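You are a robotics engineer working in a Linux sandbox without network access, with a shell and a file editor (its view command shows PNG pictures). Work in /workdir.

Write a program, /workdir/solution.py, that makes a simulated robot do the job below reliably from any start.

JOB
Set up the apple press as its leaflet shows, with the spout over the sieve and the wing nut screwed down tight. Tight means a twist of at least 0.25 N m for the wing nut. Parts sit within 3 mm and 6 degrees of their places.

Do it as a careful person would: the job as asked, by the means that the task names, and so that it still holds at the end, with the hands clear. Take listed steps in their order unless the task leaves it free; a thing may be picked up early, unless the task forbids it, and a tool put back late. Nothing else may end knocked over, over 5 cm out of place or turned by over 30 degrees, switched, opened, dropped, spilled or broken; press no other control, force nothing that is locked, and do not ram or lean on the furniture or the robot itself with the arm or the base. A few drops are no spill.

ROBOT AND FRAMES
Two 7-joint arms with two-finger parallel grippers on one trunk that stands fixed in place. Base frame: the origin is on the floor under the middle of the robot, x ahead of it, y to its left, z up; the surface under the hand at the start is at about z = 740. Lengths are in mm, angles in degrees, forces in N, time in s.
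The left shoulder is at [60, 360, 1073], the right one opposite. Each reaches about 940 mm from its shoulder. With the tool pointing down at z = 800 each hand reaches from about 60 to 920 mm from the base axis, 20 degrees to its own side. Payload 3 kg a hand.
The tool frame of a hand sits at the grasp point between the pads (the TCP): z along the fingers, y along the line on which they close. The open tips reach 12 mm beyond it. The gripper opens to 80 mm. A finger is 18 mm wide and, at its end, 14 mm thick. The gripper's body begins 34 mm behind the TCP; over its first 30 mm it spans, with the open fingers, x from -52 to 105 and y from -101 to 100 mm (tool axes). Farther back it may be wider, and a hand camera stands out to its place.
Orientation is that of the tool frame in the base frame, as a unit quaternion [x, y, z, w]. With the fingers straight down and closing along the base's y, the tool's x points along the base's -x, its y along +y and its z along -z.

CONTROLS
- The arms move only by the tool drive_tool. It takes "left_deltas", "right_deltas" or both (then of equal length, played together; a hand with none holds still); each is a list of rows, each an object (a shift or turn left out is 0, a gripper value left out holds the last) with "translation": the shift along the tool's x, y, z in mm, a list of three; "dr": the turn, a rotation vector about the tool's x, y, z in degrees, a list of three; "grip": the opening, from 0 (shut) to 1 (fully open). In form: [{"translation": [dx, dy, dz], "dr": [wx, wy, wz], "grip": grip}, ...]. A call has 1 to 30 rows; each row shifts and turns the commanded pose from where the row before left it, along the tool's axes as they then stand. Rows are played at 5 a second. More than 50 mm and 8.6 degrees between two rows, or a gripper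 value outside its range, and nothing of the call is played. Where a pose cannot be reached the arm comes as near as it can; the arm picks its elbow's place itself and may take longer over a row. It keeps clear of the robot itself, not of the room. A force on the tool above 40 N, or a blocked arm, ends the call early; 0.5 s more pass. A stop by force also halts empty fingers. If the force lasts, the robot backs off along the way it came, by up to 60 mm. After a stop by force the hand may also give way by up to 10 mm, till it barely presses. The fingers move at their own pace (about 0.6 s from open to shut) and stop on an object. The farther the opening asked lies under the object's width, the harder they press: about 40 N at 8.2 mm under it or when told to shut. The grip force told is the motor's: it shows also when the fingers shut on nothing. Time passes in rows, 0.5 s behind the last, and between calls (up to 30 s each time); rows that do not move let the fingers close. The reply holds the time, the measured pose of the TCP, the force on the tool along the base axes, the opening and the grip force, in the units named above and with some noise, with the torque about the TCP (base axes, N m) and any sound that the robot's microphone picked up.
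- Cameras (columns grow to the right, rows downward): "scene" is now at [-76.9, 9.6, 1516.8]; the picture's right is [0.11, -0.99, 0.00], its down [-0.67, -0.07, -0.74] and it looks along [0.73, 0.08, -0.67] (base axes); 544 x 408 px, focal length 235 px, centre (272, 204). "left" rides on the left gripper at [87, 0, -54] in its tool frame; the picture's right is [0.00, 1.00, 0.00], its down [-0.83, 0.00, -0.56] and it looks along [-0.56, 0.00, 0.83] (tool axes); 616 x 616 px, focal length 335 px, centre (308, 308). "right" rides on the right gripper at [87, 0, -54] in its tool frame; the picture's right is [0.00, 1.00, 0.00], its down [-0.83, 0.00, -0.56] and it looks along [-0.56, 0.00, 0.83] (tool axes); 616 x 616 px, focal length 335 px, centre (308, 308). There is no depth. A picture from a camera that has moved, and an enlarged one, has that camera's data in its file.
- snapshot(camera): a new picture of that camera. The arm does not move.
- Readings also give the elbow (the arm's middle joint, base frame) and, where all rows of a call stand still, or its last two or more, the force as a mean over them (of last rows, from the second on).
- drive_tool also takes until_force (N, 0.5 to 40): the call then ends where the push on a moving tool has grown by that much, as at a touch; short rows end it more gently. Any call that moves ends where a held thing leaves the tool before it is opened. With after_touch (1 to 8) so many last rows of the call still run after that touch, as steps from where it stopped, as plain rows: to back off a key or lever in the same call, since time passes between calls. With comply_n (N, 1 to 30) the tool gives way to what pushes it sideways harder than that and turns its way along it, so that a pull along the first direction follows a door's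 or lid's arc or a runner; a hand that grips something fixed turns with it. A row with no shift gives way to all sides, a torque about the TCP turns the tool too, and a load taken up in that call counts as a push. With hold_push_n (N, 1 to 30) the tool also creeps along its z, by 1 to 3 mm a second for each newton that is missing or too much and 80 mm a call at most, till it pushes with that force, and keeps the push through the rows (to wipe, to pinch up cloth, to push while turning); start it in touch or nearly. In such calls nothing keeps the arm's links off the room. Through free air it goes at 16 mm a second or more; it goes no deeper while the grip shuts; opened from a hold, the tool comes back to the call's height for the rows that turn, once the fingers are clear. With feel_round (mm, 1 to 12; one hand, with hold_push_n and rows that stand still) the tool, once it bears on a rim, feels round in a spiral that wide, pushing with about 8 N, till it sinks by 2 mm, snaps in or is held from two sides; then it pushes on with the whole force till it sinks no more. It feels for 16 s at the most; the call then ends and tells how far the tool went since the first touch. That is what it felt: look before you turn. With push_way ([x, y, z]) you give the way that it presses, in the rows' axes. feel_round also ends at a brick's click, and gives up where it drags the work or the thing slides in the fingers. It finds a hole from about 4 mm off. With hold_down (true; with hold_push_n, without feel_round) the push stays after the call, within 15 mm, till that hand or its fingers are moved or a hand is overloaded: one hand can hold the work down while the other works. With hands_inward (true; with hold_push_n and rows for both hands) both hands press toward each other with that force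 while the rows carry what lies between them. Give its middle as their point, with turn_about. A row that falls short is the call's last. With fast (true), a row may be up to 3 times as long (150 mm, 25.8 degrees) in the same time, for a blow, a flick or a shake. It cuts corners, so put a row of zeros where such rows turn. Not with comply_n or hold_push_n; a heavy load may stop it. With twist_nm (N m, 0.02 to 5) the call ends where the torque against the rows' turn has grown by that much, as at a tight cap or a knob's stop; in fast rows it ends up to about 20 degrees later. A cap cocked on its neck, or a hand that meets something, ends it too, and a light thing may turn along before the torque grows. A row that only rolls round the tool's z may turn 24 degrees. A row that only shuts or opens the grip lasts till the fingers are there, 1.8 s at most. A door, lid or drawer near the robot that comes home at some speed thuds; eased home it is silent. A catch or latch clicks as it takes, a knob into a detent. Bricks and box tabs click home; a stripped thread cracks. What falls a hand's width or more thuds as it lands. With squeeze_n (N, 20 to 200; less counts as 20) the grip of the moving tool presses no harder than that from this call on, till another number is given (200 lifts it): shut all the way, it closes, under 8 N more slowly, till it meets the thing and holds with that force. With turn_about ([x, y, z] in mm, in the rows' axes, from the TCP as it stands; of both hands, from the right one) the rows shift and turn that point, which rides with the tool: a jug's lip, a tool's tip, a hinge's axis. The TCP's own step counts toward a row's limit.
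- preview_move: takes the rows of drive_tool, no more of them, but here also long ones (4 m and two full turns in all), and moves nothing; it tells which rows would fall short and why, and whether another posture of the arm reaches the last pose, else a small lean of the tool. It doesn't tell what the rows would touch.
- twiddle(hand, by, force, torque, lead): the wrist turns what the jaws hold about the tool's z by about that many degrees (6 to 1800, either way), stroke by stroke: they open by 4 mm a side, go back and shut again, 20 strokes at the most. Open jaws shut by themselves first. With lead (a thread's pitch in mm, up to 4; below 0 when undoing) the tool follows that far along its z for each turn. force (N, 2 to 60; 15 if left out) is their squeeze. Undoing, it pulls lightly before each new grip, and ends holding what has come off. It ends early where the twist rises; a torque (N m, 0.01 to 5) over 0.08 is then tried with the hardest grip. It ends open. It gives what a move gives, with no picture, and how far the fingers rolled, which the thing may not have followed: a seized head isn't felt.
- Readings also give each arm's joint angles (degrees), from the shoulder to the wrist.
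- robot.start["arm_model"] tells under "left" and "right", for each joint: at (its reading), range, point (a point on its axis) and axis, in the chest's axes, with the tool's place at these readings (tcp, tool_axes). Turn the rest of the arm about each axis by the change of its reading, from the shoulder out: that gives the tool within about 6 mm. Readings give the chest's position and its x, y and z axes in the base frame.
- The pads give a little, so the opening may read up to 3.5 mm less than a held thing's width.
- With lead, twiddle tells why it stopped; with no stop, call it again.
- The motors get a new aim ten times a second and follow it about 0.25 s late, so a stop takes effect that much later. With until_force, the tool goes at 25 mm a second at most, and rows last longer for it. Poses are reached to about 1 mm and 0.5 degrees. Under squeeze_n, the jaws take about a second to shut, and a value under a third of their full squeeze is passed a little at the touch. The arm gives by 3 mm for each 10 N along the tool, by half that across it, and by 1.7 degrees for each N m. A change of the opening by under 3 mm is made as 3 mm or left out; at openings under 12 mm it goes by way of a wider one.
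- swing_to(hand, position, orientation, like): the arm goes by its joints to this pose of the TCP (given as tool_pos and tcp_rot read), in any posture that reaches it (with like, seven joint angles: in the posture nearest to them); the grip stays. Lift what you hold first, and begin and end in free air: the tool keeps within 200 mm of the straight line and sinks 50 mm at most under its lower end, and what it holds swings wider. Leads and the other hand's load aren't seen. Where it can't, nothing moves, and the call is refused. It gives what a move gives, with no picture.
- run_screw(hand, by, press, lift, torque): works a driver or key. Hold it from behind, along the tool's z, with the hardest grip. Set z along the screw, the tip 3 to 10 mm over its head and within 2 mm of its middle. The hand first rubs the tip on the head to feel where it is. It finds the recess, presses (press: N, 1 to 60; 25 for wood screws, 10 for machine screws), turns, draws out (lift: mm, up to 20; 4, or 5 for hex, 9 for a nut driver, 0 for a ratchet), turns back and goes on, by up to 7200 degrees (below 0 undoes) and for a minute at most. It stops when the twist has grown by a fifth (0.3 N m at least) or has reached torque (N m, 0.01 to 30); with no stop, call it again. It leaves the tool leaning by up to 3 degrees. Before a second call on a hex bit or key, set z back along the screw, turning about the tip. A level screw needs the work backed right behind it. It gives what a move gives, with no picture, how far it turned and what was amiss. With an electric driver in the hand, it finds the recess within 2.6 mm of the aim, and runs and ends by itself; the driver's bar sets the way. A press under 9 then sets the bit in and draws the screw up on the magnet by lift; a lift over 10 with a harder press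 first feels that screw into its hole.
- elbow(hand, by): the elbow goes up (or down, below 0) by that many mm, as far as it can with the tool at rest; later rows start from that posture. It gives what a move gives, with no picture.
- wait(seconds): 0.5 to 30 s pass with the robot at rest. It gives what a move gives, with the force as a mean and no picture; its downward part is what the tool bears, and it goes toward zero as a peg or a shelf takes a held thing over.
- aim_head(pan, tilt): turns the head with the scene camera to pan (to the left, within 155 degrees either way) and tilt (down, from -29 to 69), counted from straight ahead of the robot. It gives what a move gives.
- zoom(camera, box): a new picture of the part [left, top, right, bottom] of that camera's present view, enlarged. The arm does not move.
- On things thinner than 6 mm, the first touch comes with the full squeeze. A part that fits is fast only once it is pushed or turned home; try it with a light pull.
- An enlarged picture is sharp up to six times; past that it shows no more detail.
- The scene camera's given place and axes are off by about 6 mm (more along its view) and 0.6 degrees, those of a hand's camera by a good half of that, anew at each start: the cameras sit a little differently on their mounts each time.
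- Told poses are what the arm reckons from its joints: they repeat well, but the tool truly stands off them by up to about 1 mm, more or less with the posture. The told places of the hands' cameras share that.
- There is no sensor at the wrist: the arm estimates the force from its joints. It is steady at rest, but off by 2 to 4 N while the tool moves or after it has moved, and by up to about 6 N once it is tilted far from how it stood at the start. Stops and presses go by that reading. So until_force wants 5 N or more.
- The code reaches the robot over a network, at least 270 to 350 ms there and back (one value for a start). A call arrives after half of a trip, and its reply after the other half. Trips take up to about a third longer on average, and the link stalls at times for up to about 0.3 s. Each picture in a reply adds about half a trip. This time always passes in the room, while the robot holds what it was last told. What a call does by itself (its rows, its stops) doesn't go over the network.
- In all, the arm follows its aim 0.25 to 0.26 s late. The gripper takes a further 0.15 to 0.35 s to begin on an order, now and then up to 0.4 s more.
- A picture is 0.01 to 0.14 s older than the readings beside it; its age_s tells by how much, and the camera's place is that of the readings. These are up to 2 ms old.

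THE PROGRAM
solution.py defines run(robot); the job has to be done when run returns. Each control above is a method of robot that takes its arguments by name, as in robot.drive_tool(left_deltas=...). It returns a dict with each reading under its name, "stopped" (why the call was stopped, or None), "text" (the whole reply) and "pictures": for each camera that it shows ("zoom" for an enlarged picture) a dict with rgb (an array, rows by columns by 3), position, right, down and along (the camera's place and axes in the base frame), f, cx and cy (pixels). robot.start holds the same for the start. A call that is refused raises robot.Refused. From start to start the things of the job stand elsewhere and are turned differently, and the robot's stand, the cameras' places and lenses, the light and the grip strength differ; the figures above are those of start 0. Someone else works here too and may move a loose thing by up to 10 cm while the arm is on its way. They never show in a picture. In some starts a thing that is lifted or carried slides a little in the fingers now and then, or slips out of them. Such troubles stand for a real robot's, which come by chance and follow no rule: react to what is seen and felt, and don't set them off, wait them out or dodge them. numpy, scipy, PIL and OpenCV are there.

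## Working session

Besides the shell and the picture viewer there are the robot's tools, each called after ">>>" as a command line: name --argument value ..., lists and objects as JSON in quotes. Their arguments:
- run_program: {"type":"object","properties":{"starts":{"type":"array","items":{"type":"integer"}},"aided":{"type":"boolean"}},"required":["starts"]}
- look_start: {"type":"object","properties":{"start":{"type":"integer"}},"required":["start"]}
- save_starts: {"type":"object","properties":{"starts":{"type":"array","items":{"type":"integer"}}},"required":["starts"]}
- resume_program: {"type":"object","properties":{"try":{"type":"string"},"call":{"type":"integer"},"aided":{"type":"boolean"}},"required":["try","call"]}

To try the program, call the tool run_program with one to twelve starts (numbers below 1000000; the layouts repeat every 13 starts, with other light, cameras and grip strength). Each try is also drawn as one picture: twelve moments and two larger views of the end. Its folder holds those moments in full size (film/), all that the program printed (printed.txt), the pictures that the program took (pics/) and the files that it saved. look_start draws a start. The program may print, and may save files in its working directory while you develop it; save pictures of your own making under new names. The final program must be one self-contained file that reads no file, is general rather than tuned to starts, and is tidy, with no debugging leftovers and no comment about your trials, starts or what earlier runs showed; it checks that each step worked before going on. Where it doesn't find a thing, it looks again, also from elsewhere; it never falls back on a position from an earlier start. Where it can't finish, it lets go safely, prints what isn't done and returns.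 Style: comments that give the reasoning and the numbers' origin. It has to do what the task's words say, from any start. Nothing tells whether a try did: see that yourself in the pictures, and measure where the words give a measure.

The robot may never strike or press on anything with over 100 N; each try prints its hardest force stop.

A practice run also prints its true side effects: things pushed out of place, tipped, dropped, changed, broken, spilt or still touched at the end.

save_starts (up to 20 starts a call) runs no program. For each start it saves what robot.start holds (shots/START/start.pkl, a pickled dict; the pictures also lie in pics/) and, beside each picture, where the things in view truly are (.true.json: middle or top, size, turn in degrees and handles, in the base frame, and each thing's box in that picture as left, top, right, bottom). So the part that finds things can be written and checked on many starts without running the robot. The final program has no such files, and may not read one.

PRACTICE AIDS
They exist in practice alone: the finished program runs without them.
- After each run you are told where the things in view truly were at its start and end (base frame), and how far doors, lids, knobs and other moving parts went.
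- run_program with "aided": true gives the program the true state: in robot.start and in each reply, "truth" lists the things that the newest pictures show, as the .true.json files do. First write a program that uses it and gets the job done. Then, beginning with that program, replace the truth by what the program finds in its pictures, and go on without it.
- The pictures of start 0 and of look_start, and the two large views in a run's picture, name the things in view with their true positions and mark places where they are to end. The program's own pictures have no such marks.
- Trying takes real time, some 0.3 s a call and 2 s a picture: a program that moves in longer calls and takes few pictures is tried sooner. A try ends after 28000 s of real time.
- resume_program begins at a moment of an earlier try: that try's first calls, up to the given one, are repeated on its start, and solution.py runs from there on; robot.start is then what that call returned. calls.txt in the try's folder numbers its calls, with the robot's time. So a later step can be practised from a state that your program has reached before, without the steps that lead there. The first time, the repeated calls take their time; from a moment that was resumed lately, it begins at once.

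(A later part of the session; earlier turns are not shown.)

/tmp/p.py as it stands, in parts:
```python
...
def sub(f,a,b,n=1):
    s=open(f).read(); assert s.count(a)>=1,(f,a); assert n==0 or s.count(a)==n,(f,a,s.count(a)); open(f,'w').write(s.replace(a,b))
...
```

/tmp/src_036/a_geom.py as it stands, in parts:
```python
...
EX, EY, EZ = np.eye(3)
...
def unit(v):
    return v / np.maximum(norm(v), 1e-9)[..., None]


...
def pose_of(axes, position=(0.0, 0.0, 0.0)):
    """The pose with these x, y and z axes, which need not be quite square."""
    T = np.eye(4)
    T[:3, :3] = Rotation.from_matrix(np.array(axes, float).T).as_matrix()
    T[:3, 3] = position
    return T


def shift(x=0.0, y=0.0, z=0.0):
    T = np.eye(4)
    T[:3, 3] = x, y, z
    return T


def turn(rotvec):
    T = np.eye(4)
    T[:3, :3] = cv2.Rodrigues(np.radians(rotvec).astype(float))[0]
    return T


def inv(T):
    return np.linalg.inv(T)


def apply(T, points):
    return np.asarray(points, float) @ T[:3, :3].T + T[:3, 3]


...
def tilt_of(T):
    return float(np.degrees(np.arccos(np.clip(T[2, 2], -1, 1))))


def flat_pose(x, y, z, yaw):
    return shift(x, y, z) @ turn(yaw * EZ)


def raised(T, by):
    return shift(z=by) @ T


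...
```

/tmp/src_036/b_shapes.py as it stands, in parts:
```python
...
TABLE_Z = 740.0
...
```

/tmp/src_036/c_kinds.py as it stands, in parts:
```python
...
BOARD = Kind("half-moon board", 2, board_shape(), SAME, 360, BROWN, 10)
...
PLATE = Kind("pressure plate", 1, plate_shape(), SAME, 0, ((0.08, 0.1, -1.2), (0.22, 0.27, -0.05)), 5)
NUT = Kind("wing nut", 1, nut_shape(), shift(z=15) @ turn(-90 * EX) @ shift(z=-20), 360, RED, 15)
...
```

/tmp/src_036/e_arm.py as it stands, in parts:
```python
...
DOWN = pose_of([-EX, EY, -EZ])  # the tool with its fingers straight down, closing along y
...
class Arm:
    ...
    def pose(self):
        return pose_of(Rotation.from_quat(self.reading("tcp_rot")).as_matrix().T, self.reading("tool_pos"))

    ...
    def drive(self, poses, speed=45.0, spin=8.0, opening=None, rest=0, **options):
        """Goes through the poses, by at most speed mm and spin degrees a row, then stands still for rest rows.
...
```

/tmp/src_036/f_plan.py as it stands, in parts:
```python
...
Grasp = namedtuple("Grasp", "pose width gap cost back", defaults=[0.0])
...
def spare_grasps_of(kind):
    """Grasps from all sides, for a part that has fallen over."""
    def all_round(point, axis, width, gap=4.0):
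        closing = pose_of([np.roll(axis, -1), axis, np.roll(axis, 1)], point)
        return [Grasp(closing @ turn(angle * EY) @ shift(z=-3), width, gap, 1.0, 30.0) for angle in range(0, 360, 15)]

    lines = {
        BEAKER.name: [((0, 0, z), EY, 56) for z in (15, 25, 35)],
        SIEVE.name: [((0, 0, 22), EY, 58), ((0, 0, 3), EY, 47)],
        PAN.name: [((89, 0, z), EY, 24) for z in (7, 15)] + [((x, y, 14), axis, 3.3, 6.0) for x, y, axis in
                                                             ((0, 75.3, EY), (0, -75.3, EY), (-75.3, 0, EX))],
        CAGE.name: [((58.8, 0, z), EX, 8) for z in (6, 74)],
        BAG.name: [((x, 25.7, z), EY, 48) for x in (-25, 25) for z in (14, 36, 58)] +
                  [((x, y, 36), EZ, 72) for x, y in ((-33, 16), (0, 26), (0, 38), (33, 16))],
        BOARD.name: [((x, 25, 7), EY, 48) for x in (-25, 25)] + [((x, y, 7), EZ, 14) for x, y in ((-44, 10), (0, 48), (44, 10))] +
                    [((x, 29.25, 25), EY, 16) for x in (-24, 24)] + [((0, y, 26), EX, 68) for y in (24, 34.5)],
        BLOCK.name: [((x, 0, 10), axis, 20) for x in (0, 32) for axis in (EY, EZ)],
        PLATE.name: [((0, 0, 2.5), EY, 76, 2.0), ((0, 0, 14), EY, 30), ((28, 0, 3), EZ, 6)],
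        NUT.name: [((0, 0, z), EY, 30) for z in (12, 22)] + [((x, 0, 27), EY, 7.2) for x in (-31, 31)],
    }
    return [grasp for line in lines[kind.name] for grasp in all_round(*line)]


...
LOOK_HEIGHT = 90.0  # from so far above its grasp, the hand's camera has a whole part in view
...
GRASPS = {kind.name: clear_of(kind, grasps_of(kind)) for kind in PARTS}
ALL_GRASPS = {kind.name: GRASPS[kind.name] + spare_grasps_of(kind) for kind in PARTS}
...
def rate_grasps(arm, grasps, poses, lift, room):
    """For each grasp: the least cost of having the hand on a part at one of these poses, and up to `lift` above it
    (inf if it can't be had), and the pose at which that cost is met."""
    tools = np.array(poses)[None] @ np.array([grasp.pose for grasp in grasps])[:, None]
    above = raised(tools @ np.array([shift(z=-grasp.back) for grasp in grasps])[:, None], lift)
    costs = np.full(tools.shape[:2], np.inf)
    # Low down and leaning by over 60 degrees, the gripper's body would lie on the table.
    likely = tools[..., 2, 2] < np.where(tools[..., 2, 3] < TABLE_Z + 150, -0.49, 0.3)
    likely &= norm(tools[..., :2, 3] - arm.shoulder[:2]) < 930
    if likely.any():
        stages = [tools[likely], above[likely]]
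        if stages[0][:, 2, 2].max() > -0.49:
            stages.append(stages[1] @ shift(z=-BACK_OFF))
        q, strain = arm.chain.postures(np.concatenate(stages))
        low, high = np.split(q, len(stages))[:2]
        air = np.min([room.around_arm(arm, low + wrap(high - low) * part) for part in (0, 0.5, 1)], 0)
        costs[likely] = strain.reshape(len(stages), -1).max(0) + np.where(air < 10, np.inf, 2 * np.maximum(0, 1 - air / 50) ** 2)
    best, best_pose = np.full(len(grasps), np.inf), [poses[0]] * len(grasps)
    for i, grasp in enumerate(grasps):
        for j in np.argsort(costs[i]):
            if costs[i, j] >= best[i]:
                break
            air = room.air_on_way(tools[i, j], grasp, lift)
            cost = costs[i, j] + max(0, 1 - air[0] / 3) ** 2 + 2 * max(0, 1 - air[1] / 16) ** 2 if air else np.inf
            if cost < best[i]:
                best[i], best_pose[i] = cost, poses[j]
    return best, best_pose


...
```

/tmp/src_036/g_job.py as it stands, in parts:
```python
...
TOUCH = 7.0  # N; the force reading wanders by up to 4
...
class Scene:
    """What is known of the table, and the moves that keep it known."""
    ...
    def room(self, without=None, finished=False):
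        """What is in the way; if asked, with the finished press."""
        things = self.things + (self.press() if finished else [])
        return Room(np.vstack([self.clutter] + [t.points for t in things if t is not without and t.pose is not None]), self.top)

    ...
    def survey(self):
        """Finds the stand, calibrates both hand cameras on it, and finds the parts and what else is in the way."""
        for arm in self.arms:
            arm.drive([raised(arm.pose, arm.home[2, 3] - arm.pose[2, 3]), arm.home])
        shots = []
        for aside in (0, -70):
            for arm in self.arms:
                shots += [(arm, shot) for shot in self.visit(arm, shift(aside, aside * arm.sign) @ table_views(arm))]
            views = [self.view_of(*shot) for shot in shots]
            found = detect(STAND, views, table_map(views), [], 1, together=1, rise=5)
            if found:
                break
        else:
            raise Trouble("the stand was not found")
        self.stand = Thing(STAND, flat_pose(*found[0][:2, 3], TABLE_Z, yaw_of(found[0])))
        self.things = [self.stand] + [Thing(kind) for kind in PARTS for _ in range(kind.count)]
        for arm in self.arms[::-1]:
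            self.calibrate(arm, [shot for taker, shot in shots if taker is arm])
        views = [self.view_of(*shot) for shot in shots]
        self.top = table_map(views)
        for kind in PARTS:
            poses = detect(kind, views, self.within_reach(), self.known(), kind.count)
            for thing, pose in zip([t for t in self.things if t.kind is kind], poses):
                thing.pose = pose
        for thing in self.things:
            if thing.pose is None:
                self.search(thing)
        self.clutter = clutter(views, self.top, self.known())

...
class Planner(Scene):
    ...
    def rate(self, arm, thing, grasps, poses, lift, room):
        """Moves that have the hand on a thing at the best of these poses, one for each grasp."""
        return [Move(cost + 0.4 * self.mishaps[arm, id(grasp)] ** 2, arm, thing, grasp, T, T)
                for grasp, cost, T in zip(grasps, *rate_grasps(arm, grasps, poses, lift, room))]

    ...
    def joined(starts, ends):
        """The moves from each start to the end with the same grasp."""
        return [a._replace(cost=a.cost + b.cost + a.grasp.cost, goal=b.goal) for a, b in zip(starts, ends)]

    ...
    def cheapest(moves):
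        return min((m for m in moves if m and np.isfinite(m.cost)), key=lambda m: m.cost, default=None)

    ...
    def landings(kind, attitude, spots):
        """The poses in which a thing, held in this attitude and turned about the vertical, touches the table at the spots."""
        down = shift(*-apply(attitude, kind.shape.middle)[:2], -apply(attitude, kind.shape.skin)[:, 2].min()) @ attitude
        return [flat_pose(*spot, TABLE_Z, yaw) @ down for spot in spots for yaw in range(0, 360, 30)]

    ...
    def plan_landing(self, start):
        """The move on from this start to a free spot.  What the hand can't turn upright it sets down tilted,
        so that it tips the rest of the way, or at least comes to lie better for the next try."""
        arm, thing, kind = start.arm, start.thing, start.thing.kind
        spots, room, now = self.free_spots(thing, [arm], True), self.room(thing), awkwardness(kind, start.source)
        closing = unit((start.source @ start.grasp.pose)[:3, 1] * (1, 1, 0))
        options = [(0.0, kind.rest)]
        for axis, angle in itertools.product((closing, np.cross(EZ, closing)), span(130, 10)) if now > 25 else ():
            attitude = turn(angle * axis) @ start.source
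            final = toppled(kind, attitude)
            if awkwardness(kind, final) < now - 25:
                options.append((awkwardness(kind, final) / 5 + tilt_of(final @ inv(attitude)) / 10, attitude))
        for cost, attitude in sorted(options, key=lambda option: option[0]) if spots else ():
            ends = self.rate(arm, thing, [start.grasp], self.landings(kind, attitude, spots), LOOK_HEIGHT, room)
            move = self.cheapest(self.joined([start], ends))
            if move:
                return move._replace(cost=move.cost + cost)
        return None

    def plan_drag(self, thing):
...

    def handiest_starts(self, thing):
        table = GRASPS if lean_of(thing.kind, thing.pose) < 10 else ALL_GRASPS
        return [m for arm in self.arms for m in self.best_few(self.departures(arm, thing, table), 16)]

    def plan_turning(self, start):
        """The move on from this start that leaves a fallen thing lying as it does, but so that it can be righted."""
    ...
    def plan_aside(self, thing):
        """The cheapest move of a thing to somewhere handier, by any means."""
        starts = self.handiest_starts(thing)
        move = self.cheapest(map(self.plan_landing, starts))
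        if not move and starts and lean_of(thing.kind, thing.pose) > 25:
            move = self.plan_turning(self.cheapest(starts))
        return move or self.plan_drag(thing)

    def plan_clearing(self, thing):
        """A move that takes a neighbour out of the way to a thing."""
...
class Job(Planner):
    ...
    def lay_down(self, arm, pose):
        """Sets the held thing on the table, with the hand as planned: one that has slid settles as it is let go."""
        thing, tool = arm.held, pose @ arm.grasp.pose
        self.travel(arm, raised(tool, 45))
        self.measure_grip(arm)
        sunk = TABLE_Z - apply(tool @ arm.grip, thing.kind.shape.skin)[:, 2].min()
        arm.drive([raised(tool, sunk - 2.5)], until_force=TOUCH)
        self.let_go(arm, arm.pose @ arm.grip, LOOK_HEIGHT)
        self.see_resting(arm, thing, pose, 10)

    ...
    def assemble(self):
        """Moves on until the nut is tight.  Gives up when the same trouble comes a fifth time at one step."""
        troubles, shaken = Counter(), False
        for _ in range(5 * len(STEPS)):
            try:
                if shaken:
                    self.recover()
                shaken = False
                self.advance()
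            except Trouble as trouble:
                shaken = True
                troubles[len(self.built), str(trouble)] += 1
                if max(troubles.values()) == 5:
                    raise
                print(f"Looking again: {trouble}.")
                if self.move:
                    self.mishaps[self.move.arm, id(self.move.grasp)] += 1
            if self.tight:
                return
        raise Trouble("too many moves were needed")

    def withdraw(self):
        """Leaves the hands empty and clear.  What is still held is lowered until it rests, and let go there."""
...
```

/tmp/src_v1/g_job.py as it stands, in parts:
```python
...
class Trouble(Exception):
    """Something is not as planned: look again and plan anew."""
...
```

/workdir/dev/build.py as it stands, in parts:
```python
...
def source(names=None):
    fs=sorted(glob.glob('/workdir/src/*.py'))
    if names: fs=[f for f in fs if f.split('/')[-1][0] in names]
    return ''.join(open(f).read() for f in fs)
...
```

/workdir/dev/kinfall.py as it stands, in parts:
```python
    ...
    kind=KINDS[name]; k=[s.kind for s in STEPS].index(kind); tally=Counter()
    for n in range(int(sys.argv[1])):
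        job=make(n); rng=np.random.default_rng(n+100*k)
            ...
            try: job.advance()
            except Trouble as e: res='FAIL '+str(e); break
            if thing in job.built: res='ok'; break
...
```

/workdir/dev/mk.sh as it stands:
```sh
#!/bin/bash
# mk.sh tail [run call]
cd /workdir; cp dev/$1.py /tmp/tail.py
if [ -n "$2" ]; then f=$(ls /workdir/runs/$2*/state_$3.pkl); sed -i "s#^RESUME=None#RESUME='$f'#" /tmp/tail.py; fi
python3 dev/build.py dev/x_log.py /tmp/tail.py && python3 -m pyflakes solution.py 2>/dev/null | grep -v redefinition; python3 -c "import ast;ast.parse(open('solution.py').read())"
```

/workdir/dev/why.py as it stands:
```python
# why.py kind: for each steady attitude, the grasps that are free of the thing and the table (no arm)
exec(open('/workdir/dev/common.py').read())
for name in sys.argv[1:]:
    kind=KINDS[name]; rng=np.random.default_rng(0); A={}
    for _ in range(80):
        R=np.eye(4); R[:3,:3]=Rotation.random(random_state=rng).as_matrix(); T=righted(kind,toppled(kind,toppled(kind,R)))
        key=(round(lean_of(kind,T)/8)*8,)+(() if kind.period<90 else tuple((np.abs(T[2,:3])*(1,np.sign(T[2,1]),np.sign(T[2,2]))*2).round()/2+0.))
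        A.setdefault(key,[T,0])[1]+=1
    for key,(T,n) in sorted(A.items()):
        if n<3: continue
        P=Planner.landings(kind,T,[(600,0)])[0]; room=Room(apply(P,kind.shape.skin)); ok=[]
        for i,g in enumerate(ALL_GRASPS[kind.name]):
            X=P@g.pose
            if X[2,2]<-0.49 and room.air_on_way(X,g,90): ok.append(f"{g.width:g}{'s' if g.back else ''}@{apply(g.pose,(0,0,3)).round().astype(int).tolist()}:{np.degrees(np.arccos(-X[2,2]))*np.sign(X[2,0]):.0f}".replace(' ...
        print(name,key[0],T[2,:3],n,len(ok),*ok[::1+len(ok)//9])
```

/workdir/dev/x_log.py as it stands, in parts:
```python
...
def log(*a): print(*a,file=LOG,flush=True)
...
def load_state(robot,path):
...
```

```bash
cd /workdir && cat dev/p.py && cat > /tmp/e1.py <<'E'
import sys; sys.path.insert(0,'/workdir/dev')
from p import *
F='f_plan.py'; G='g_job.py'
sub(F,"[((0, y, 26), EX, 68) for y in (24, 34.5)]","[((0, y, 25.7), EX, 68) for y in (21, 37.5)]")
sub(F,"[((x, 0, 27), EY, 7.2) for x in (-31, 31)],","[((x, 0, 27), EY, 7.2) for x in (-31, 31)] + [((0, 0, -2), EX, 30)],")
sub(F,"""    # Low down and leaning by over 60 degrees, the gripper's body would lie on the table.
    likely = tools[..., 2, 2] < np.where(tools[..., 2, 3] < TABLE_Z + 150, -0.49, 0.3)
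""","""    # The lower the hand is, the less it can lean before the gripper's body lies on the table.
    likely = tools[..., 2, 2] < np.interp(tools[..., 2, 3] - TABLE_Z, (30, 150), (-0.49, 0.3))
""")
sub(G,"""        for cost, attitude in sorted(options, key=lambda option: option[0]) if spots else ():
            ends = self.rate(arm, thing, [start.grasp], self.landings(kind, attitude, spots), LOOK_HEIGHT, room)
            move = self.cheapest(self.joined([start], ends))
            if move:
                return move._replace(cost=move.cost + cost)
        return None
""","""        for fall in (0, 30)[:1 + (kind is PLATE)] if spots else ():  # let go from higher up, the hand can lean further
            for cost, attitude in sorted(options, key=lambda option: option[0]):
                poses = raised(self.landings(kind, attitude, spots), fall)
                move = self.cheapest(self.joined([start], self.rate(arm, thing, [start.grasp], poses, LOOK_HEIGHT, room)))
                if move:
                    return move._replace(cost=move.cost + cost + fall / 10)
        return None
""")
sub(G,"""        sunk = TABLE_Z - apply(tool @ arm.grip, thing.kind.shape.skin)[:, 2].min()
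        arm.drive([raised(tool, sunk - 2.5)], until_force=TOUCH)
""","""        planned, held = (apply(T, thing.kind.shape.skin)[:, 2].min() for T in (pose, tool @ arm.grip))
        arm.drive([raised(tool, planned - held - 2.5)], until_force=TOUCH)
""")
sub(G,"""        for arm in self.arms:
            arrivals = self.arrivals(arm, things[0], step, GRASPS[step.kind.name])
            ends += arrivals
            for thing in things:
                departures = self.departures(arm, thing)
""","""        # A nut that has landed on its hub is already the way up that the spindle wants.
        table = ALL_GRASPS if step.kind is NUT and tilt_of(things[0].pose) < 25 else GRASPS
        for arm in self.arms:
            arrivals = self.arrivals(arm, things[0], step, table[step.kind.name])
            ends += arrivals
            for thing in things:
                departures = self.departures(arm, thing, table)
""")
E
python3 /tmp/e1.py; export OMP_NUM_THREADS=1; timeout 100 python3 dev/why.py nut board | cut -c1-230; (timeout 450 python3 dev/kinfall.py 10 nut > /tmp/k1.txt 2>&1 &); timeout 450 python3 dev/kinfall.py 10 board; cat /tmp/k1.txt
```

```text
import re
def sub(f,a,b,n=1):
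    s=open(f).read(); assert s.count(a)>=1,(f,a); assert n==0 or s.count(a)==n,(f,a,s.count(a)); open(f,'w').write(s.replace(a,b))
def between(f,a,b,new):
    s=open(f).read(); i=s.index(a); j=s.index(b,i) if b else len(s); open(f,'w').write(s[:i]+new+s[j:])
nut 8 [ 0.18 -0.98 -0.  ] 42 12 27@[31,0,27]:-20 27@[31,0,27]:11 27@[31,0,27]:35 27@[31,0,27]:-25 27@[31,0,27]:6 27@[31,0,27]:25
nut 16 [-0.21 -0.98  0.  ] 14 12 27@[-31,0,27]:-27 27@[-31,0,27]:5 27@[-31,0,27]:24 27@[-31,0,27]:-19 27@[-31,0,27]:12 27@[-31,0,27]:37
nut 48 [-0.01 -0.68 -0.73] 4 0
nut 88 [ 0.02 -0.01  1.  ] 18 19 30s@[0,0,12]:-16 30s@[0,0,22]:-31 30s@[0,0,22]:14 7.2s@[-31,0,27]:-16 7.2s@[31,0,27]:-31 7.2s@[31,0,27]:14 7.2s@[31,0,27]:59
board 0 [ 0.   -0.01  1.  ] 37 64 16@[-24,29,29]:-30 16@[-24,29,27]:-15 16@[0,29,26]:1 16@[0,29,27]:15 16@[24,29,28]:25 16@[24,29,29]:35 68@[0,29,29]:44 16s@[-24,29,25]:-1
board 88 [-0.07 -1.   -0.  ] 11 14 14s@[-44,10,7]:-41 14s@[-44,10,7]:-11 14s@[-44,10,7]:19 14s@[44,10,7]:-11 14s@[44,10,7]:19 14s@[44,10,7]:49 68s@[0,24,26]:-16
board 88 [-0.    1.   -0.03] 5 6 14s@[0,48,7]:-2 68s@[0,24,26]:2 68s@[0,24,26]:17 68s@[0,34,26]:-13 68s@[0,34,26]:2 68s@[0,34,26]:17
board 128 [-0.01 -0.75 -0.67] 4 0
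board 136 [ 0.   -0.74 -0.67] 7 0
board 144 [ 0.    0.64 -0.77] 7 0
board 176 [-0.    0.04 -1.  ] 6 10 48s@[-25,25,7]:-3 48s@[-25,25,7]:30 48s@[-25,25,7]:60 48s@[25,25,7]:-3 48s@[25,25,7]:-30
board 0 90 y-1.0 d662 ok 11s aside-board@6:r2.0/0.5 aside-board@7:r4.2/1.0 ->1
board 1 140 y0.6 d520 FAIL no hand can get at a half-moon board 5s
board 2 90 y1.0 d634 FAIL the left hand has no free way 3s
board 3 140 y0.6 d610 FAIL no hand can get at a half-moon board 3s
board 4 91 y1.0 d673 ok 6s aside-board@7:r5.9/1.0 ->1
board 5 134 y-0.7 d643 FAIL no hand can get at a half-moon board 3s
board 6 139 y0.7 d649 FAIL no hand can get at a half-moon board 3s
board 7 133 y-0.7 d673 FAIL no hand can get at a half-moon board 2s
board 8 141 y0.6 d633 FAIL no hand can get at a half-moon board 3s
board 9 134 y-0.7 d791 FAIL no hand can get at a half-moon board 3sTraceback (most recent call last):
  File "/tmp/e1.py", line 4, in <module>
    sub(F,"[((0, y, 26), EX, 68) for y in (24, 34.5)]","[((0, y, 25.7), EX, 68) for y in (21, 37.5)]")
    ~~~^^^^^^^^^^^^^^^^^^^^^^^^^^^^^^^^^^^^^^^^^^^^^^^^^^^^^^^^^^^^^^^^^^^^^^^^^^^^^^^^^^^^^^^^^^^^^^^
  File "/workdir/dev/p.py", line 3, in sub
    s=open(f).read(); assert s.count(a)>=1,(f,a); assert n==0 or s.count(a)==n,(f,a,s.count(a)); open(f,'w').write(s.replace(a,b))
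      ~~~~^^^
FileNotFoundError: [Errno 2] No such file or directory: 'f_plan.py'
```

```bash
cd /workdir/src && python3 /tmp/e1.py; cd ..; pkill -f kinfall; export OMP_NUM_THREADS=1; timeout 100 python3 dev/why.py nut board | grep -E "48|12[0-9]|13[0-9]|14[0-9] " | cut -c1-230; (timeout 450 python3 dev/kinfall.py 10 nut > /tmp/k1.txt 2>&1 &); timeout 450 python3 dev/kinfall.py 10 board; cat /tmp/k1.txt
```

```text
nut 48 [-0.01 -0.68 -0.73] 4 2 30s@[0,0,-2]:-2 30s@[0,0,-2]:43
board 88 [-0.    1.   -0.03] 5 7 14s@[0,48,7]:-2 68s@[0,21,26]:2 68s@[0,21,26]:17 68s@[0,38,26]:-28 68s@[0,38,26]:-13 68s@[0,38,26]:2 68s@[0,38,26]:17
board 128 [-0.01 -0.75 -0.67] 4 0
board 136 [ 0.   -0.74 -0.67] 7 0
board 144 [ 0.    0.64 -0.77] 7 3 68s@[0,38,26]:21 68s@[0,38,26]:36 68s@[0,38,26]:51
board 176 [-0.    0.04 -1.  ] 6 10 48s@[-25,25,7]:-3 48s@[-25,25,7]:30 48s@[-25,25,7]:60 48s@[25,25,7]:-3 48s@[25,25,7]:-30
board 0 90 y-1.0 d662 ok 11s aside-board@6:r2.0/0.5 aside-board@7:r4.3/1.0 ->1
board 1 140 y0.6 d520 ok 7s aside-board@7:r7.7/1.0 ->1
board 2 90 y1.0 d634 FAIL the left hand has no free way 3s
board 3 140 y0.6 d610 ok 8s aside-board@7:r21.0/1.0 ->90 aside-board@7:r5.8/1.0 ->1
board 4 91 y1.0 d673 ok 7s aside-board@7:r6.1/1.0 ->1
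board 5 134 y-0.7 d643 FAIL no hand can get at a half-moon board 3s
board 6 139 y0.7 d649 ok 8s aside-board@7:r20.5/1.0 ->92 aside-board@7:r6.9/1.0 ->1
board 7 133 y-0.7 d673 FAIL no hand can get at a half-moon board 3s
board 8 141 y0.6 d633 ok 8s aside-board@7:r19.9/1.0 ->91 aside-board@7:r6.3/1.0 ->0
board 9 134 y-0.7 d791 FAIL no hand can get at a half-moon board 3s
nut 0 89 y-0.0 d500 ok 6s
nut 1 48 y-0.7 d558 FAIL no hand can get at a wing nut 2s
nut 2 48 y-0.7 d534 ok 5s aside-nut@13:l1.7/1.0
nut 3 90 y-0.0 d477 ok 7s
nut 4 48 y-0.7 d563 ok 6s aside-nut@13:r1.8/1.0
nut 5 47 y-0.7 d490 ok 5s aside-nut@13:l1.7/1.0
nut 6 89 y-0.0 d403 ok 7s
nut 7 89 y-0.0 d536 ok 7s
nut 8 90 y-0.0 d495 ok 7s
```

```bash
cd /workdir/src && cat > /tmp/e1.py <<'E'
import sys; sys.path.insert(0,'/workdir/dev')
from p import *
F='f_plan.py'; G='g_job.py'
sub(F,"""        closing = pose_of([np.roll(axis, -1), axis, np.roll(axis, 1)], point)
        return [Grasp(closing @ turn(angle * EY) @ shift(z=-3), width, gap, 1.0, 30.0) for angle in range(0, 360, 15)]
""","""        closing = pose_of([np.roll(axis, -1), axis, np.roll(axis, 1)], point)
        return [Grasp(closing @ turn(angle * EY) @ turn(roll * EZ) @ shift(z=-3), width, gap, 1.0, 45.0)
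                for angle in range(0, 360, 15) for roll in ((0, 180) if kind.period else (0,))]
""")
E
python3 /tmp/e1.py; cd ..; pkill -f kinfall; export OMP_NUM_THREADS=1; timeout 100 python3 dev/why.py nut board | grep -E "48|12[0-9]|13[0-9]|14[0-9] " | cut -c1-230; (timeout 450 python3 dev/kinfall.py 10 nut plate > /tmp/k1.txt 2>&1 &); timeout 450 python3 dev/kinfall.py 14 board; sleep 100; cat /tmp/k1.txt
```

```text
nut 48 [-0.01 -0.68 -0.73] 4 4 30s@[0,0,-2]:47 30s@[0,0,-2]:-2 30s@[0,0,-2]:2 30s@[0,0,-2]:43
board 88 [-0.    1.   -0.03] 5 14 14s@[0,48,7]:-2 68s@[0,21,26]:2 68s@[0,21,26]:17 68s@[0,38,26]:-28 68s@[0,38,26]:-13 68s@[0,38,26]:2 68s@[0,38,26]:17
board 128 [-0.01 -0.75 -0.67] 4 1 68s@[0,21,26]:42
board 136 [ 0.   -0.74 -0.67] 7 1 68s@[0,21,26]:42
board 144 [ 0.    0.64 -0.77] 7 4 68s@[0,38,26]:21 68s@[0,38,26]:-21 68s@[0,38,26]:36 68s@[0,38,26]:51
board 176 [-0.    0.04 -1.  ] 6 19 48s@[-25,25,7]:-3 48s@[-25,25,7]:-15 48s@[-25,25,7]:45 48s@[-25,25,7]:15 48s@[25,25,7]:15 48s@[25,25,7]:-30 48s@[25,25,7]:15
board 0 90 y-1.0 d662 ok 12s aside-board@6:r2.0/0.5 aside-board@7:r4.3/1.0 ->1
board 1 140 y0.6 d520 ok 7s aside-board@7:r7.7/1.0 ->1
board 2 90 y1.0 d634 FAIL the left hand has no free way 3s
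board 3 140 y0.6 d610 FAIL no hand can get at a half-moon board 3s
board 4 91 y1.0 d673 ok 8s aside-board@7:r3.9/1.0 ->0
board 5 134 y-0.7 d643 FAIL no hand can get at a half-moon board 3s
board 6 139 y0.7 d649 ok 5s aside-board@7:r8.5/1.0 ->1
board 7 133 y-0.7 d673 FAIL no hand can get at a half-moon board 3s
board 8 141 y0.6 d633 ok 4s aside-board@7:r8.5/1.0 ->1
board 9 134 y-0.7 d791 FAIL no hand can get at a half-moon board 3s
board 10 90 y-1.0 d763 ok 10s aside-board@7:r7.1/1.0(7s) ->1
board 11 91 y1.0 d646 ok 10s aside-board@7:r3.9/1.0 ->0
board 12 91 y1.0 d655 ok 6s aside-board@7:r4.4/1.0 ->0
board 13 92 y1.0 d646 ok 11s aside-board@6:r1.9/0.5 aside-board@7:r3.9/1.0 ->1
nut 0 89 y-0.0 d500 ok 11s
nut 1 48 y-0.7 d558 ok 5s aside-nut@13:l1.7/1.0
nut 2 48 y-0.7 d534 ok 5s aside-nut@13:l1.3/1.0
nut 3 90 y-0.0 d477 ok 12s
nut 4 48 y-0.7 d563 ok 7s aside-nut@13:r1.8/1.0
nut 5 47 y-0.7 d490 ok 5s aside-nut@13:l1.7/1.0
nut 6 89 y-0.0 d403 ok 12s
nut 7 89 y-0.0 d536 ok 12s
nut 8 90 y-0.0 d495 ok 11s
nut 9 90 y-0.0 d731 ok 10s aside-nut@13:l7.2/1.0 ->11
plate 0 180 y-0.0 d618 ok 4s aside-plate@12:r13.2/1.0 ->0
plate 1 179 y0.0 d608 ok 6s aside-plate@12:l13.2/1.0 ->1
plate 2 180 y-0.0 d566 ok 7s aside-plate@12:l13.2/1.0 ->1
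plate 3 180 y-0.0 d506 ok 5s aside-plate@12:r13.2/1.0 ->0
plate 4 179 y0.0 d531 ok 6s aside-plate@12:l13.3/1.0 ->0
plate 5 179 y0.0 d511 ok 5s aside-plate@12:l13.2/1.0 ->1
plate 6 180 y-0.0 d599 ok 8s aside-plate@12:r13.3/1.0(6s) ->0
plate 7 180 y0.0 d493 ok 6s aside-plate@12:l13.2/1.0 ->0
plate 8 179 y-0.0 d571 ok 5s aside-plate@12:r13.1/1.0 ->1
plate 9 180 y-0.0 d618 ok 3s aside-plate@12:r13.2/1.0 ->0
```

```bash
cd /workdir/src && cat > /tmp/e1.py <<'E'
import sys; sys.path.insert(0,'/workdir/dev')
from p import *
F='f_plan.py'; G='g_job.py'
sub(G,"""    def handiest_starts(self, thing):
""","""    def plan_tipping(self, thing):
        \"\"\"A board that lies aslant on its batten offers no hold.  A short drag on its top edge tips it the other way.\"\"\"
        points = thing.points
        top = points[points[:, 2] > points[:, 2].max() - 2].mean(0)
        presses = [Grasp(inv(thing.pose) @ flat_pose(*top + 15 * EZ, yaw) @ DOWN, 0, 0, 0) for yaw in range(0, 360, 30)]
        move = self.cheapest(m for arm in self.arms for m in self.rate(arm, thing, presses, [thing.pose], LOOK_HEIGHT, self.room()))
        pull = 22 * unit((top - points.mean(0)) * (1, 1, 0))  # past its balance, which is 13 away
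        return move and move._replace(goal=shift(*pull) @ move.source)

    def handiest_starts(self, thing):
""")
sub(G,"""            move = self.plan_turning(self.cheapest(starts))
""","""            move = self.plan_turning(self.cheapest(starts))
        if not move and thing.kind is BOARD and 110 < tilt_of(thing.pose) < 165:
            move = self.plan_tipping(thing)
""")
E
python3 /tmp/e1.py; cd ..; export OMP_NUM_THREADS=1; cat > dev/t.py <<'E'
import sys; sys.argv=['x','3','board']
s=open('/workdir/dev/kinfall.py').read().replace("except Trouble as e: res=","except Trouble as e: import traceback; traceback.print_exc(); m=job.move; print(m and (m.arm.side,m.source@m.grasp.pose,m.goal@m.grasp.pose),[a.pose[:3,3] for a in job.arms]); res=").replace("for n in range(int(sys.argv[1])):","for n in [2]:")
exec(s)
E
timeout 200 python3 dev/t.py 2>&1 | tail -32
```

```text
Traceback (most recent call last):
  File "<string>", line 20, in <module>
  File "src", line 1957, in advance
  File "src", line 1830, in put
  File "src", line 1361, in travel
  File "src", line 1368, in follow_route
x.Trouble: the left hand has no free way
('left', array([[  0.34,  -0.87,   0.34, 834.03],
       [ -0.62,  -0.48,  -0.62, 159.56],
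       [  0.71,   0.  ,  -0.71, 771.17],
       [  0.  ,   0.  ,   0.  ,   1.  ]]), array([[ -0.71,   0.  ,  -0.71, 626.37],
       [ -0.  ,   1.  ,  -0.  , 120.  ],
       [  0.71,   0.  ,  -0.71, 926.37],
       [  0.  ,   0.  ,   0.  ,   1.  ]])) [array([834.03, 159.56, 801.17]), array([ 450., -400., 1110.])]
board 2 90 y1.0 d634 FAIL the left hand has no free way 3s
```

```bash
cd /workdir && cat > dev/x_drop.py <<'E'
RESUME=None
# practice only: lets go of carried things at a random point of their way, to exercise the recovery
CHANCE=0.55; DROPPED=Counter(); RNG=[None]
_play=Arm.play
def play(self,rows,opening=None,rest=0,**options):
    if RNG[0] is None: RNG[0]=np.random.default_rng(int(abs(self.link.robot.start['left_tool_pos'][0])*10)+NCALL[0])
    if self.held and len(rows)>7 and not options and not DROPPED[id(self.held)] and CARRY[0]:
        DROPPED[id(self.held)]+=1
        if RNG[0].random()<CHANCE:
            k=int(RNG[0].integers(1,len(rows))); held=self.held; self.held=None
            rows=rows[:k+3]; rows[k]['grip']=min(1,(self.opening+14)/80)
            _play(self,rows); log('== DROP',held.kind.name,k,self.pose[:3,3]); _play(self,[],0,1); self.held=held
            raise Trouble(f"a {held.kind.name} slipped out of the fingers")
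    return _play(self,rows,opening,rest,**options)
Arm.play=play
CARRY=[False]
_fr=Scene.follow_route
def follow_route(self,*a,**k):
    CARRY[0]=True
    try: return _fr(self,*a,**k)
    finally: CARRY[0]=False
Scene.follow_route=follow_route
_run=run
def run(robot):
    try:
        if RESUME:
            job=load_state(robot,RESUME); job.assemble(); job.withdraw()
        else: _run(robot)
    except Exception:
        log(traceback.format_exc()); print(traceback.format_exc()[-300:])
    log('== end cpu',round(time.process_time()))
E
sed -i 's/range(5 \* len(STEPS))/range(6 * len(STEPS))/' src/g_job.py; bash dev/mk.sh x_drop
```

```text
(no output)
```

>>> run_program --starts '[36,37,38,40]' --aided true

```text
start 36: the program ran to its end; ended at 1650 s after 636 calls; force stops 0; side effects: press bag1 was dropped, not set down; press bag2 was dropped, not set down; press beaker was dropped, not set down; press cage was dropped, not set down; picture: runs/037_start36/film.png
truly, at the start (base frame, mm): press stand middle [577.0, 53.0, 873.0], turned -86.0 degrees; juice beaker middle [505.0, 498.0, 765.0], turned 88.0 degrees; juice sieve middle [542.0, 291.0, 753.0], turned -93.0 degrees; drip pan middle [785.0, 258.0, 751.0], turned -94.0 degrees; slatted cage middle [791.0, -158.0, 780.0], turned 42.0 degrees; apple pulp bag middle [619.0, 197.0, 776.0], turned -177.0 degrees; half-moon board middle [671.0, -472.0, 756.0], turned -176.0 degrees; apple pulp bag middle [754.0, 433.0, 776.0], turned 110.0 degrees; half-moon board middle [775.0, -357.0, 756.0], turned 101.0 degrees; pressing block middle [493.0, -146.0, 750.0], turned -85.0 degrees; pressing block middle [454.0, -254.0, 750.0], turned -81.0 degrees; pressing block middle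 [587.0, -174.0, 750.0], turned 134.0 degrees; pressing block middle [609.0, -285.0, 750.0], turned 115.0 degrees; pressure plate middle [511.0, -379.0, 750.0], turned 161.0 degrees; wing nut middle [583.0, 457.0, 755.0], turned 90.0 degrees
truly, at the end (base frame, mm): press stand middle [577.0, 53.0, 873.0], turned -86.0 degrees; juice beaker middle [504.0, 48.0, 783.0], turned 21.0 degrees; juice sieve middle [503.0, 48.0, 803.0], turned -74.0 degrees; drip pan middle [596.0, 54.0, 831.0], turned -86.0 degrees; slatted cage middle [606.0, 55.0, 863.0], turned -103.0 degrees; apple pulp bag middle [661.0, 278.0, 765.0], turned -56.0 degrees; half-moon board middle [671.0, -472.0, 756.0], turned -176.0 degrees; apple pulp bag middle [579.0, 54.0, 859.0], turned 93.0 degrees; half-moon board middle [775.0, -357.0, 756.0], turned 101.0 degrees; pressing block middle [493.0, -146.0, 750.0], turned -85.0 degrees; pressing block middle [454.0, -254.0, 750.0], turned -81.0 degrees; pressing block middle [587.0, -174.0, 750.0], turned 134.0 degrees; pressing block middle [609.0, -285.0, 750.0], turned 115.0 degrees; pressure plate middle [511.0, -379.0, 750.0], turned 161.0 degrees; wing nut middle [582.0, 379.0, 755.0], turned 88.0 degrees
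Looking again: a beaker slipped out of the fingers.
Looking again: a beaker slipped out of the fingers.
Looking again: a drip pan slipped out of the fingers.
Looking again: a cage slipped out of the fingers.
Looking again: a pulp bag slipped out of the fingers.
Looking again: a pulp bag slipped out of the fingers.
Looking again: a pulp bag slipped out of the fingers.
Looking again: a pulp bag slipped out of the fingers.
Looking again: a pulp bag slipped out of the fingers.
Giving up: a pulp bag slipped out of the fingers. Not done: placing a pulp bag, placing a half-moon board, placing a half-moon board, placing a block, placing a block, placing a block, placing a block, placing a pressure plate, placing a wing nut, tightening the nut.

start 37: the program ran to its end; ended at 906 s after 317 calls; force stops 0; side effects: none; picture: runs/037_start37/film.png
truly, at the start (base frame, mm): press stand middle [666.0, 89.0, 873.0], turned -90.0 degrees; juice beaker middle [525.0, 244.0, 765.0], turned 20.0 degrees; juice sieve middle [523.0, 375.0, 753.0], turned 129.0 degrees; drip pan middle [698.0, 300.0, 751.0], turned -82.0 degrees; slatted cage middle [706.0, -125.0, 780.0], turned -15.0 degrees; apple pulp bag middle [644.0, 474.0, 776.0], turned -91.0 degrees; half-moon board middle [647.0, -288.0, 756.0], turned -83.0 degrees; apple pulp bag middle [861.0, 468.0, 776.0], turned 163.0 degrees; half-moon board middle [730.0, -343.0, 756.0], turned 86.0 degrees; pressing block middle [513.0, -66.0, 750.0], turned -106.0 degrees; pressing block middle [503.0, -192.0, 750.0], turned -168.0 degrees; pressing block middle [460.0, -282.0, 750.0], turned 85.0 degrees; pressing block middle [578.0, -383.0, 750.0], turned -10.0 degrees; pressure plate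 middle [545.0, -278.0, 750.0], turned -151.0 degrees; wing nut middle [505.0, 486.0, 755.0], turned -101.0 degrees
truly, at the end (base frame, mm): press stand middle [666.0, 89.0, 873.0], turned -90.0 degrees; juice beaker middle [593.0, 90.0, 783.0], turned -31.0 degrees; juice sieve middle [594.0, 91.0, 803.0], turned 8.0 degrees; drip pan middle [685.0, 90.0, 831.0], turned -90.0 degrees; slatted cage middle [696.0, 88.0, 863.0], turned 125.0 degrees; apple pulp bag middle [620.0, 210.0, 773.0], turned 176.0 degrees; half-moon board middle [647.0, -288.0, 756.0], turned -83.0 degrees; apple pulp bag middle [668.0, 89.0, 859.0], turned 89.0 degrees; half-moon board middle [730.0, -343.0, 756.0], turned 86.0 degrees; pressing block middle [513.0, -66.0, 750.0], turned -106.0 degrees; pressing block middle [503.0, -192.0, 750.0], turned -168.0 degrees; pressing block middle [460.0, -282.0, 750.0], turned 85.0 degrees; pressing block middle [578.0, -383.0, 750.0], turned -10.0 degrees; pressure plate middle [545.0, -278.0, 750.0], turned -151.0 degrees; wing nut middle [505.0, 486.0, 755.0], turned -101.0 degrees
Looking again: a beaker slipped out of the fingers.
Looking again: a cage slipped out of the fingers.
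Looking again: a pulp bag slipped out of the fingers.
Looking again: the right hand fell short.
Looking again: there is no room to put a pulp bag down.
Looking again: there is no room to put a pulp bag down.
Looking again: there is no room to put a pulp bag down.
Looking again: there is no room to put a pulp bag down.
Giving up: there is no room to put a pulp bag down. Not done: placing a pulp bag, placing a half-moon board, placing a half-moon board, placing a block, placing a block, placing a block, placing a block, placing a pressure plate, placing a wing nut, tightening the nut.

start 38: the program ran to its end; ended at 1667 s after 665 calls; force stops 0; side effects: press bag2 was dropped, not set down; press cage was dropped, not set down; press pan was dropped, not set down; press nut was dropped, not set down; press beaker was dropped, not set down; picture: runs/037_start38/film.png
truly, at the start (base frame, mm): press stand middle [641.0, -30.0, 873.0], turned 94.0 degrees; juice beaker middle [517.0, 218.0, 765.0], turned 31.0 degrees; juice sieve middle [756.0, 347.0, 753.0], turned -83.0 degrees; drip pan middle [798.0, 210.0, 751.0], turned 91.0 degrees; slatted cage middle [756.0, -214.0, 780.0], turned -4.0 degrees; apple pulp bag middle [632.0, 215.0, 776.0], turned 75.0 degrees; half-moon board middle [662.0, -442.0, 756.0], turned -162.0 degrees; apple pulp bag middle [817.0, 465.0, 776.0], turned -146.0 degrees; half-moon board middle [867.0, -362.0, 756.0], turned 79.0 degrees; pressing block middle [639.0, -236.0, 750.0], turned 99.0 degrees; pressing block middle [468.0, -21.0, 750.0], turned 103.0 degrees; pressing block middle [517.0, -188.0, 750.0], turned 111.0 degrees; pressing block middle [580.0, -289.0, 750.0], turned -80.0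 degrees; pressure plate middle [460.0, -478.0, 750.0], turned -121.0 degrees; wing nut middle [620.0, 411.0, 755.0], turned -160.0 degrees
truly, at the end (base frame, mm): press stand middle [640.0, -30.0, 873.0], turned 95.0 degrees; juice beaker middle [714.0, -24.0, 783.0], turned 109.0 degrees; juice sieve middle [715.0, -23.0, 803.0], turned 132.0 degrees; drip pan middle [622.0, -32.0, 831.0], turned 96.0 degrees; slatted cage middle [611.0, -34.0, 863.0], turned 168.0 degrees; apple pulp bag middle [584.0, -34.0, 859.0], turned 95.0 degrees; half-moon board middle [638.0, -31.0, 911.0], turned -85.0 degrees; apple pulp bag middle [637.0, -30.0, 859.0], turned -85.0 degrees; half-moon board middle [584.0, -35.0, 911.0], turned 95.0 degrees; pressing block middle [610.0, -10.0, 937.0], turned 5.0 degrees; pressing block middle [587.0, -35.0, 957.0], turned 94.0 degrees; pressing block middle [633.0, -31.0, 957.0], turned 95.0 degrees; pressing block middle [612.0, -55.0, 937.0], turned -175.0 degrees; pressure plate middle [610.0, -33.0, 977.0], turned -41.0 degrees; wing nut middle [575.0, 79.0, 755.0], turned 82.0 degrees
Looking again: a beaker slipped out of the fingers.
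Looking again: a drip pan slipped out of the fingers.
Looking again: a cage slipped out of the fingers.
Looking again: a pulp bag slipped out of the fingers.
Looking again: a pulp bag slipped out of the fingers.
Looking again: a block slipped out of the fingers.
Looking again: a wing nut slipped out of the fingers.
Looking again: no hand can get at a wing nut.
Looking again: no hand can get at a wing nut.
Looking again: no hand can get at a wing nut.
Looking again: no hand can get at a wing nut.
Giving up: no hand can get at a wing nut. Not done: placing a wing nut, tightening the nut.

start 40: the program ran to its end; ended at 2295 s after 955 calls; force stops 0; side effects: press bag2 was dropped, not set down; press plate was dropped, not set down; press nut was dropped, not set down; picture: runs/037_start40/film.png
truly, at the start (base frame, mm): press stand middle [580.0, 90.0, 873.0], turned -96.0 degrees; juice beaker middle [794.0, 202.0, 765.0], turned -84.0 degrees; juice sieve middle [496.0, 487.0, 753.0], turned 29.0 degrees; drip pan middle [645.0, 324.0, 751.0], turned -91.0 degrees; slatted cage middle [839.0, -210.0, 780.0], turned -39.0 degrees; apple pulp bag middle [623.0, 565.0, 776.0], turned -42.0 degrees; half-moon board middle [593.0, -390.0, 756.0], turned -63.0 degrees; apple pulp bag middle [803.0, 570.0, 776.0], turned -120.0 degrees; half-moon board middle [797.0, 91.0, 756.0], turned -14.0 degrees; pressing block middle [494.0, -323.0, 750.0], turned -95.0 degrees; pressing block middle [534.0, -109.0, 750.0], turned -27.0 degrees; pressing block middle [604.0, -188.0, 750.0], turned 92.0 degrees; pressing block middle [689.0, -96.0, 750.0], turned 50.0 degrees; pressure plate middle [485.0, -204.0, 750.0], turned 6.0 degrees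; wing nut middle [475.0, 273.0, 755.0], turned -128.0 degrees
truly, at the end (base frame, mm): press stand middle [580.0, 90.0, 873.0], turned -96.0 degrees; juice beaker middle [508.0, 98.0, 783.0], turned -79.0 degrees; juice sieve middle [508.0, 98.0, 803.0], turned 108.0 degrees; drip pan middle [598.0, 88.0, 831.0], turned -96.0 degrees; slatted cage middle [609.0, 86.0, 863.0], turned 13.0 degrees; half-moon board middle [583.0, 90.0, 911.0], turned 84.0 degrees; apple pulp bag middle [637.0, 84.0, 859.0], turned -96.0 degrees; half-moon board middle [637.0, 84.0, 911.0], turned -96.0 degrees; pressing block middle [587.0, 91.0, 957.0], turned -96.0 degrees; pressing block middle [613.0, 108.0, 937.0], turned 173.0 degrees; pressing block middle [609.0, 64.0, 937.0], turned -7.0 degrees; pressing block middle [633.0, 84.0, 957.0], turned 84.0 degrees; pressure plate middle [609.0, 87.0, 977.0], turned 46.0 degrees; wing nut middle [852.0, 141.0, 755.0], turned 156.0 degrees
Looking again: a beaker slipped out of the fingers.
Looking again: a sieve slipped out of the fingers.
Looking again: a sieve slipped out of the fingers.
Looking again: a cage slipped out of the fingers.
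Looking again: a pulp bag slipped out of the fingers.
Looking again: a half-moon board slipped out of the fingers.
Looking again: the left hand has no free way.
Looking again: a half-moon board slipped out of the fingers.
Looking again: a half-moon board slipped out of the fingers.
Looking again: a block slipped out of the fingers.
Looking again: a block slipped out of the fingers.
Looking again: a block slipped out of the fingers.
Looking again: a pressure plate slipped out of the fingers.
Looking again: a wing nut slipped out of the fingers.
Looking again: no hand can get at a wing nut.
Looking again: no hand can get at a wing nut.
Looking again: no hand can get at a wing nut.
Looking again: no hand can get at a wing nut.
Giving up: no hand can get at a wing nut. Not done: placing a wing nut, tightening the nut.
```

```bash
cd /workdir && for s in 36 37; do python3 dev/lg.py 037_start$s 0 9999 0 | grep -E "DROP|TROUBLE|confirm|== take pulp|find_at pulp|lay_down" | cut -c1-190; done
```

```text
52 == DROP beaker 17 [ 505.5 365.3 1000.6]
53 TROUBLE put a beaker slipped out of the fingers
74 !! confirm beaker (array([510.48,394.08,765.11]),0,array([0.,0.,1.])) truth ([510.0,393.0,765.0],0)
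82 TROUBLE put a beaker slipped out of the fingers
104 !! confirm beaker (array([501.01,189.52,765.07]),0,array([ 0.,-0.,1.])) truth ([500.0,189.0,765.0],0)
147 == lay_down
148 == DROP drip pan 5 [788.9 332.7 870. ]
149 TROUBLE lay_down a drip pan slipped out of the fingers
171 !! confirm drip pan (array([788.64,258.41,751.2 ]),0,array([-0.,-0.,1.])) truth ([788.0,258.0,751.0],0)
191 == lay_down
231 == DROP cage 8 [ 664.5 -95.9 1034.5]
232 TROUBLE put a cage slipped out of the fingers
253 !! confirm cage (array([725.72,-98.67,780.11]),0,array([-0.,0.,1.])) truth ([726.0,-99.0,780.0],0)
284 == take pulp bag left g20 cost=0.8 from [779.97 442.34 740. ] yaw 110 to [607.22 55.19 848.39] yaw 94 cpu=66
292 == DROP pulp bag 19 [ 636. 142.6 1101.7]
293 TROUBLE put a pulp bag slipped out of the fingers
302 !! find_at pulp bag (array([643.83,190.7 ,848.28]),1)
315 !! confirm pulp bag (array([643.68,190.32,848.64]),1,array([-0. ,-0.02,1. ])) truth ([643.0,190.0,848.0],0)
328 == take pulp bag left g45 cost=1.3 from [670.39 194.49 813.06] yaw 99 to [607.22 55.19 848.39] yaw 94 cpu=79
380 == take pulp bag left g7 cost=2.8 from [618.45 224.43 739.98] yaw -177 to [607.22 55.19 848.39] yaw -86 cpu=83
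389 == DROP pulp bag 10 [ 645. 167. 1052.7]
390 TROUBLE put a pulp bag slipped out of the fingers
399 !! find_at pulp bag (array([603.93,233.96,765.57]),91)
412 !! confirm pulp bag (array([603.49,234.17,765.17]),90,array([-0. ,1. ,0.01])) truth ([603.0,234.0,766.0],90)
425 == take pulp bag left g402 cost=21.3 from [610.83 199.15 738.41] yaw -168 to [685.75 366.25 792.54] yaw -108 cpu=124
433 == lay_down
448 !! find_at pulp bag (array([742.22,420.7 ,765.63]),88)
461 !! confirm pulp bag (array([742.11,420.99,765.33]),89,array([-0.15,-0.99,0.02])) truth ([742.0,420.0,765.0],90)
463 == take pulp bag left g516 cost=1.0 from [706.08 428.14 790.78] yaw -107 to [631.79 264.37 792.44] yaw -47 cpu=171
470 == lay_down
471 TROUBLE lay_down a pulp bag slipped out of the fingers
480 !! find_at pulp bag (array([692.38,346.1 ,765.65]),91)
493 !! confirm pulp bag (array([692.16,346.2 ,765.72]),90,array([-0.16,-0.99,-0. ])) truth ([692.0,345.0,765.0],90)
506 == take pulp bag left g514 cost=1.0 from [659.42 330.67 791.88] yaw -72 to [635.41 262.18 792.56] yaw -42 cpu=213
513 == lay_down
528 !! find_at pulp bag (array([655.2 ,292.65,765.52]),90)
541 !! confirm pulp bag (array([655.2 ,292.58,765.05]),90,array([-0.16,-0.99,0.01])) truth ([655.0,292.0,765.0],90)
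541 == take pulp bag left g62 cost=4.7 from [634.6 262.51 790.91] yaw -41 to [678.93 278.76 740. ] yaw 60 cpu=219
548 TROUBLE take a pulp bag slipped out of the fingers
557 !! find_at pulp bag (array([659.43,284.8 ,765.7 ]),90)
570 !! confirm pulp bag (array([659.46,284.8 ,765.09]),89,array([-0.16,-0.99,0.01])) truth ([659.0,284.0,765.0],90)
583 == take pulp bag left g65 cost=5.2 from [634.65 258.06 790.9 ] yaw -49 to [678.93 305.24 740. ] yaw 120 cpu=226
591 TROUBLE take a pulp bag slipped out of the fingers
600 !! find_at pulp bag (array([655.46,288.68,766.16]),90)
613 !! confirm pulp bag (array([656.05,288.89,765.08]),90,array([ 0.15,-0.99,0.01])) truth ([656.0,288.0,765.0],90)
626 == take pulp bag left g71 cost=5.6 from [623.12 273.39 791.01] yaw -59 to [678.93 305.24 740. ] yaw 120 cpu=233
634 TROUBLE take a pulp bag slipped out of the fingers
53 == DROP beaker 1 [545.5 197.3 834.3]
54 TROUBLE put a beaker slipped out of the fingers
77 !! confirm beaker (array([545.84,215.23,765.03]),0,array([-0.,-0.,1.])) truth ([546.0,216.0,765.0],0)
149 == DROP cage 21 [ 597.8 26.9 1111. ]
150 TROUBLE put a cage slipped out of the fingers
171 !! confirm cage (array([566.31,-13.14,798.76]),1,array([-0.01,-0.01,1. ])) truth ([566.0,-13.0,799.0],1)
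202 == take pulp bag left g20 cost=0.9 from [617.43 473.97 740.01] yaw -91 to [695.49 88.43 848.41] yaw 90 cpu=39
210 == DROP pulp bag 18 [ 652.8 273.7 1072. ]
211 TROUBLE put a pulp bag slipped out of the fingers
220 !! find_at pulp bag (array([626.93,228. ,765.09]),91)
233 !! confirm pulp bag (array([626.87,228.19,765.02]),90,array([-0.15,-0.99,-0. ])) truth ([627.0,229.0,765.0],90)
246 == take pulp bag left g45 cost=1.0 from [868.55 492.57 739.97] yaw 163 to [695.49 88.43 848.41] yaw 90 cpu=73
302 == take pulp bag right g520 cost=1.8 from [625.08 264.35 791.22] yaw 177 to [ 619.79 -103.47 792.48] yaw -123 cpu=129
310 == lay_down
312 TROUBLE lay_down the right hand fell short
312 TROUBLE recover there is no room to put a pulp bag down
312 TROUBLE recover there is no room to put a pulp bag down
312 TROUBLE recover there is no room to put a pulp bag down
312 TROUBLE recover there is no room to put a pulp bag down
312 TROUBLE recover there is no room to put a pulp bag down
```

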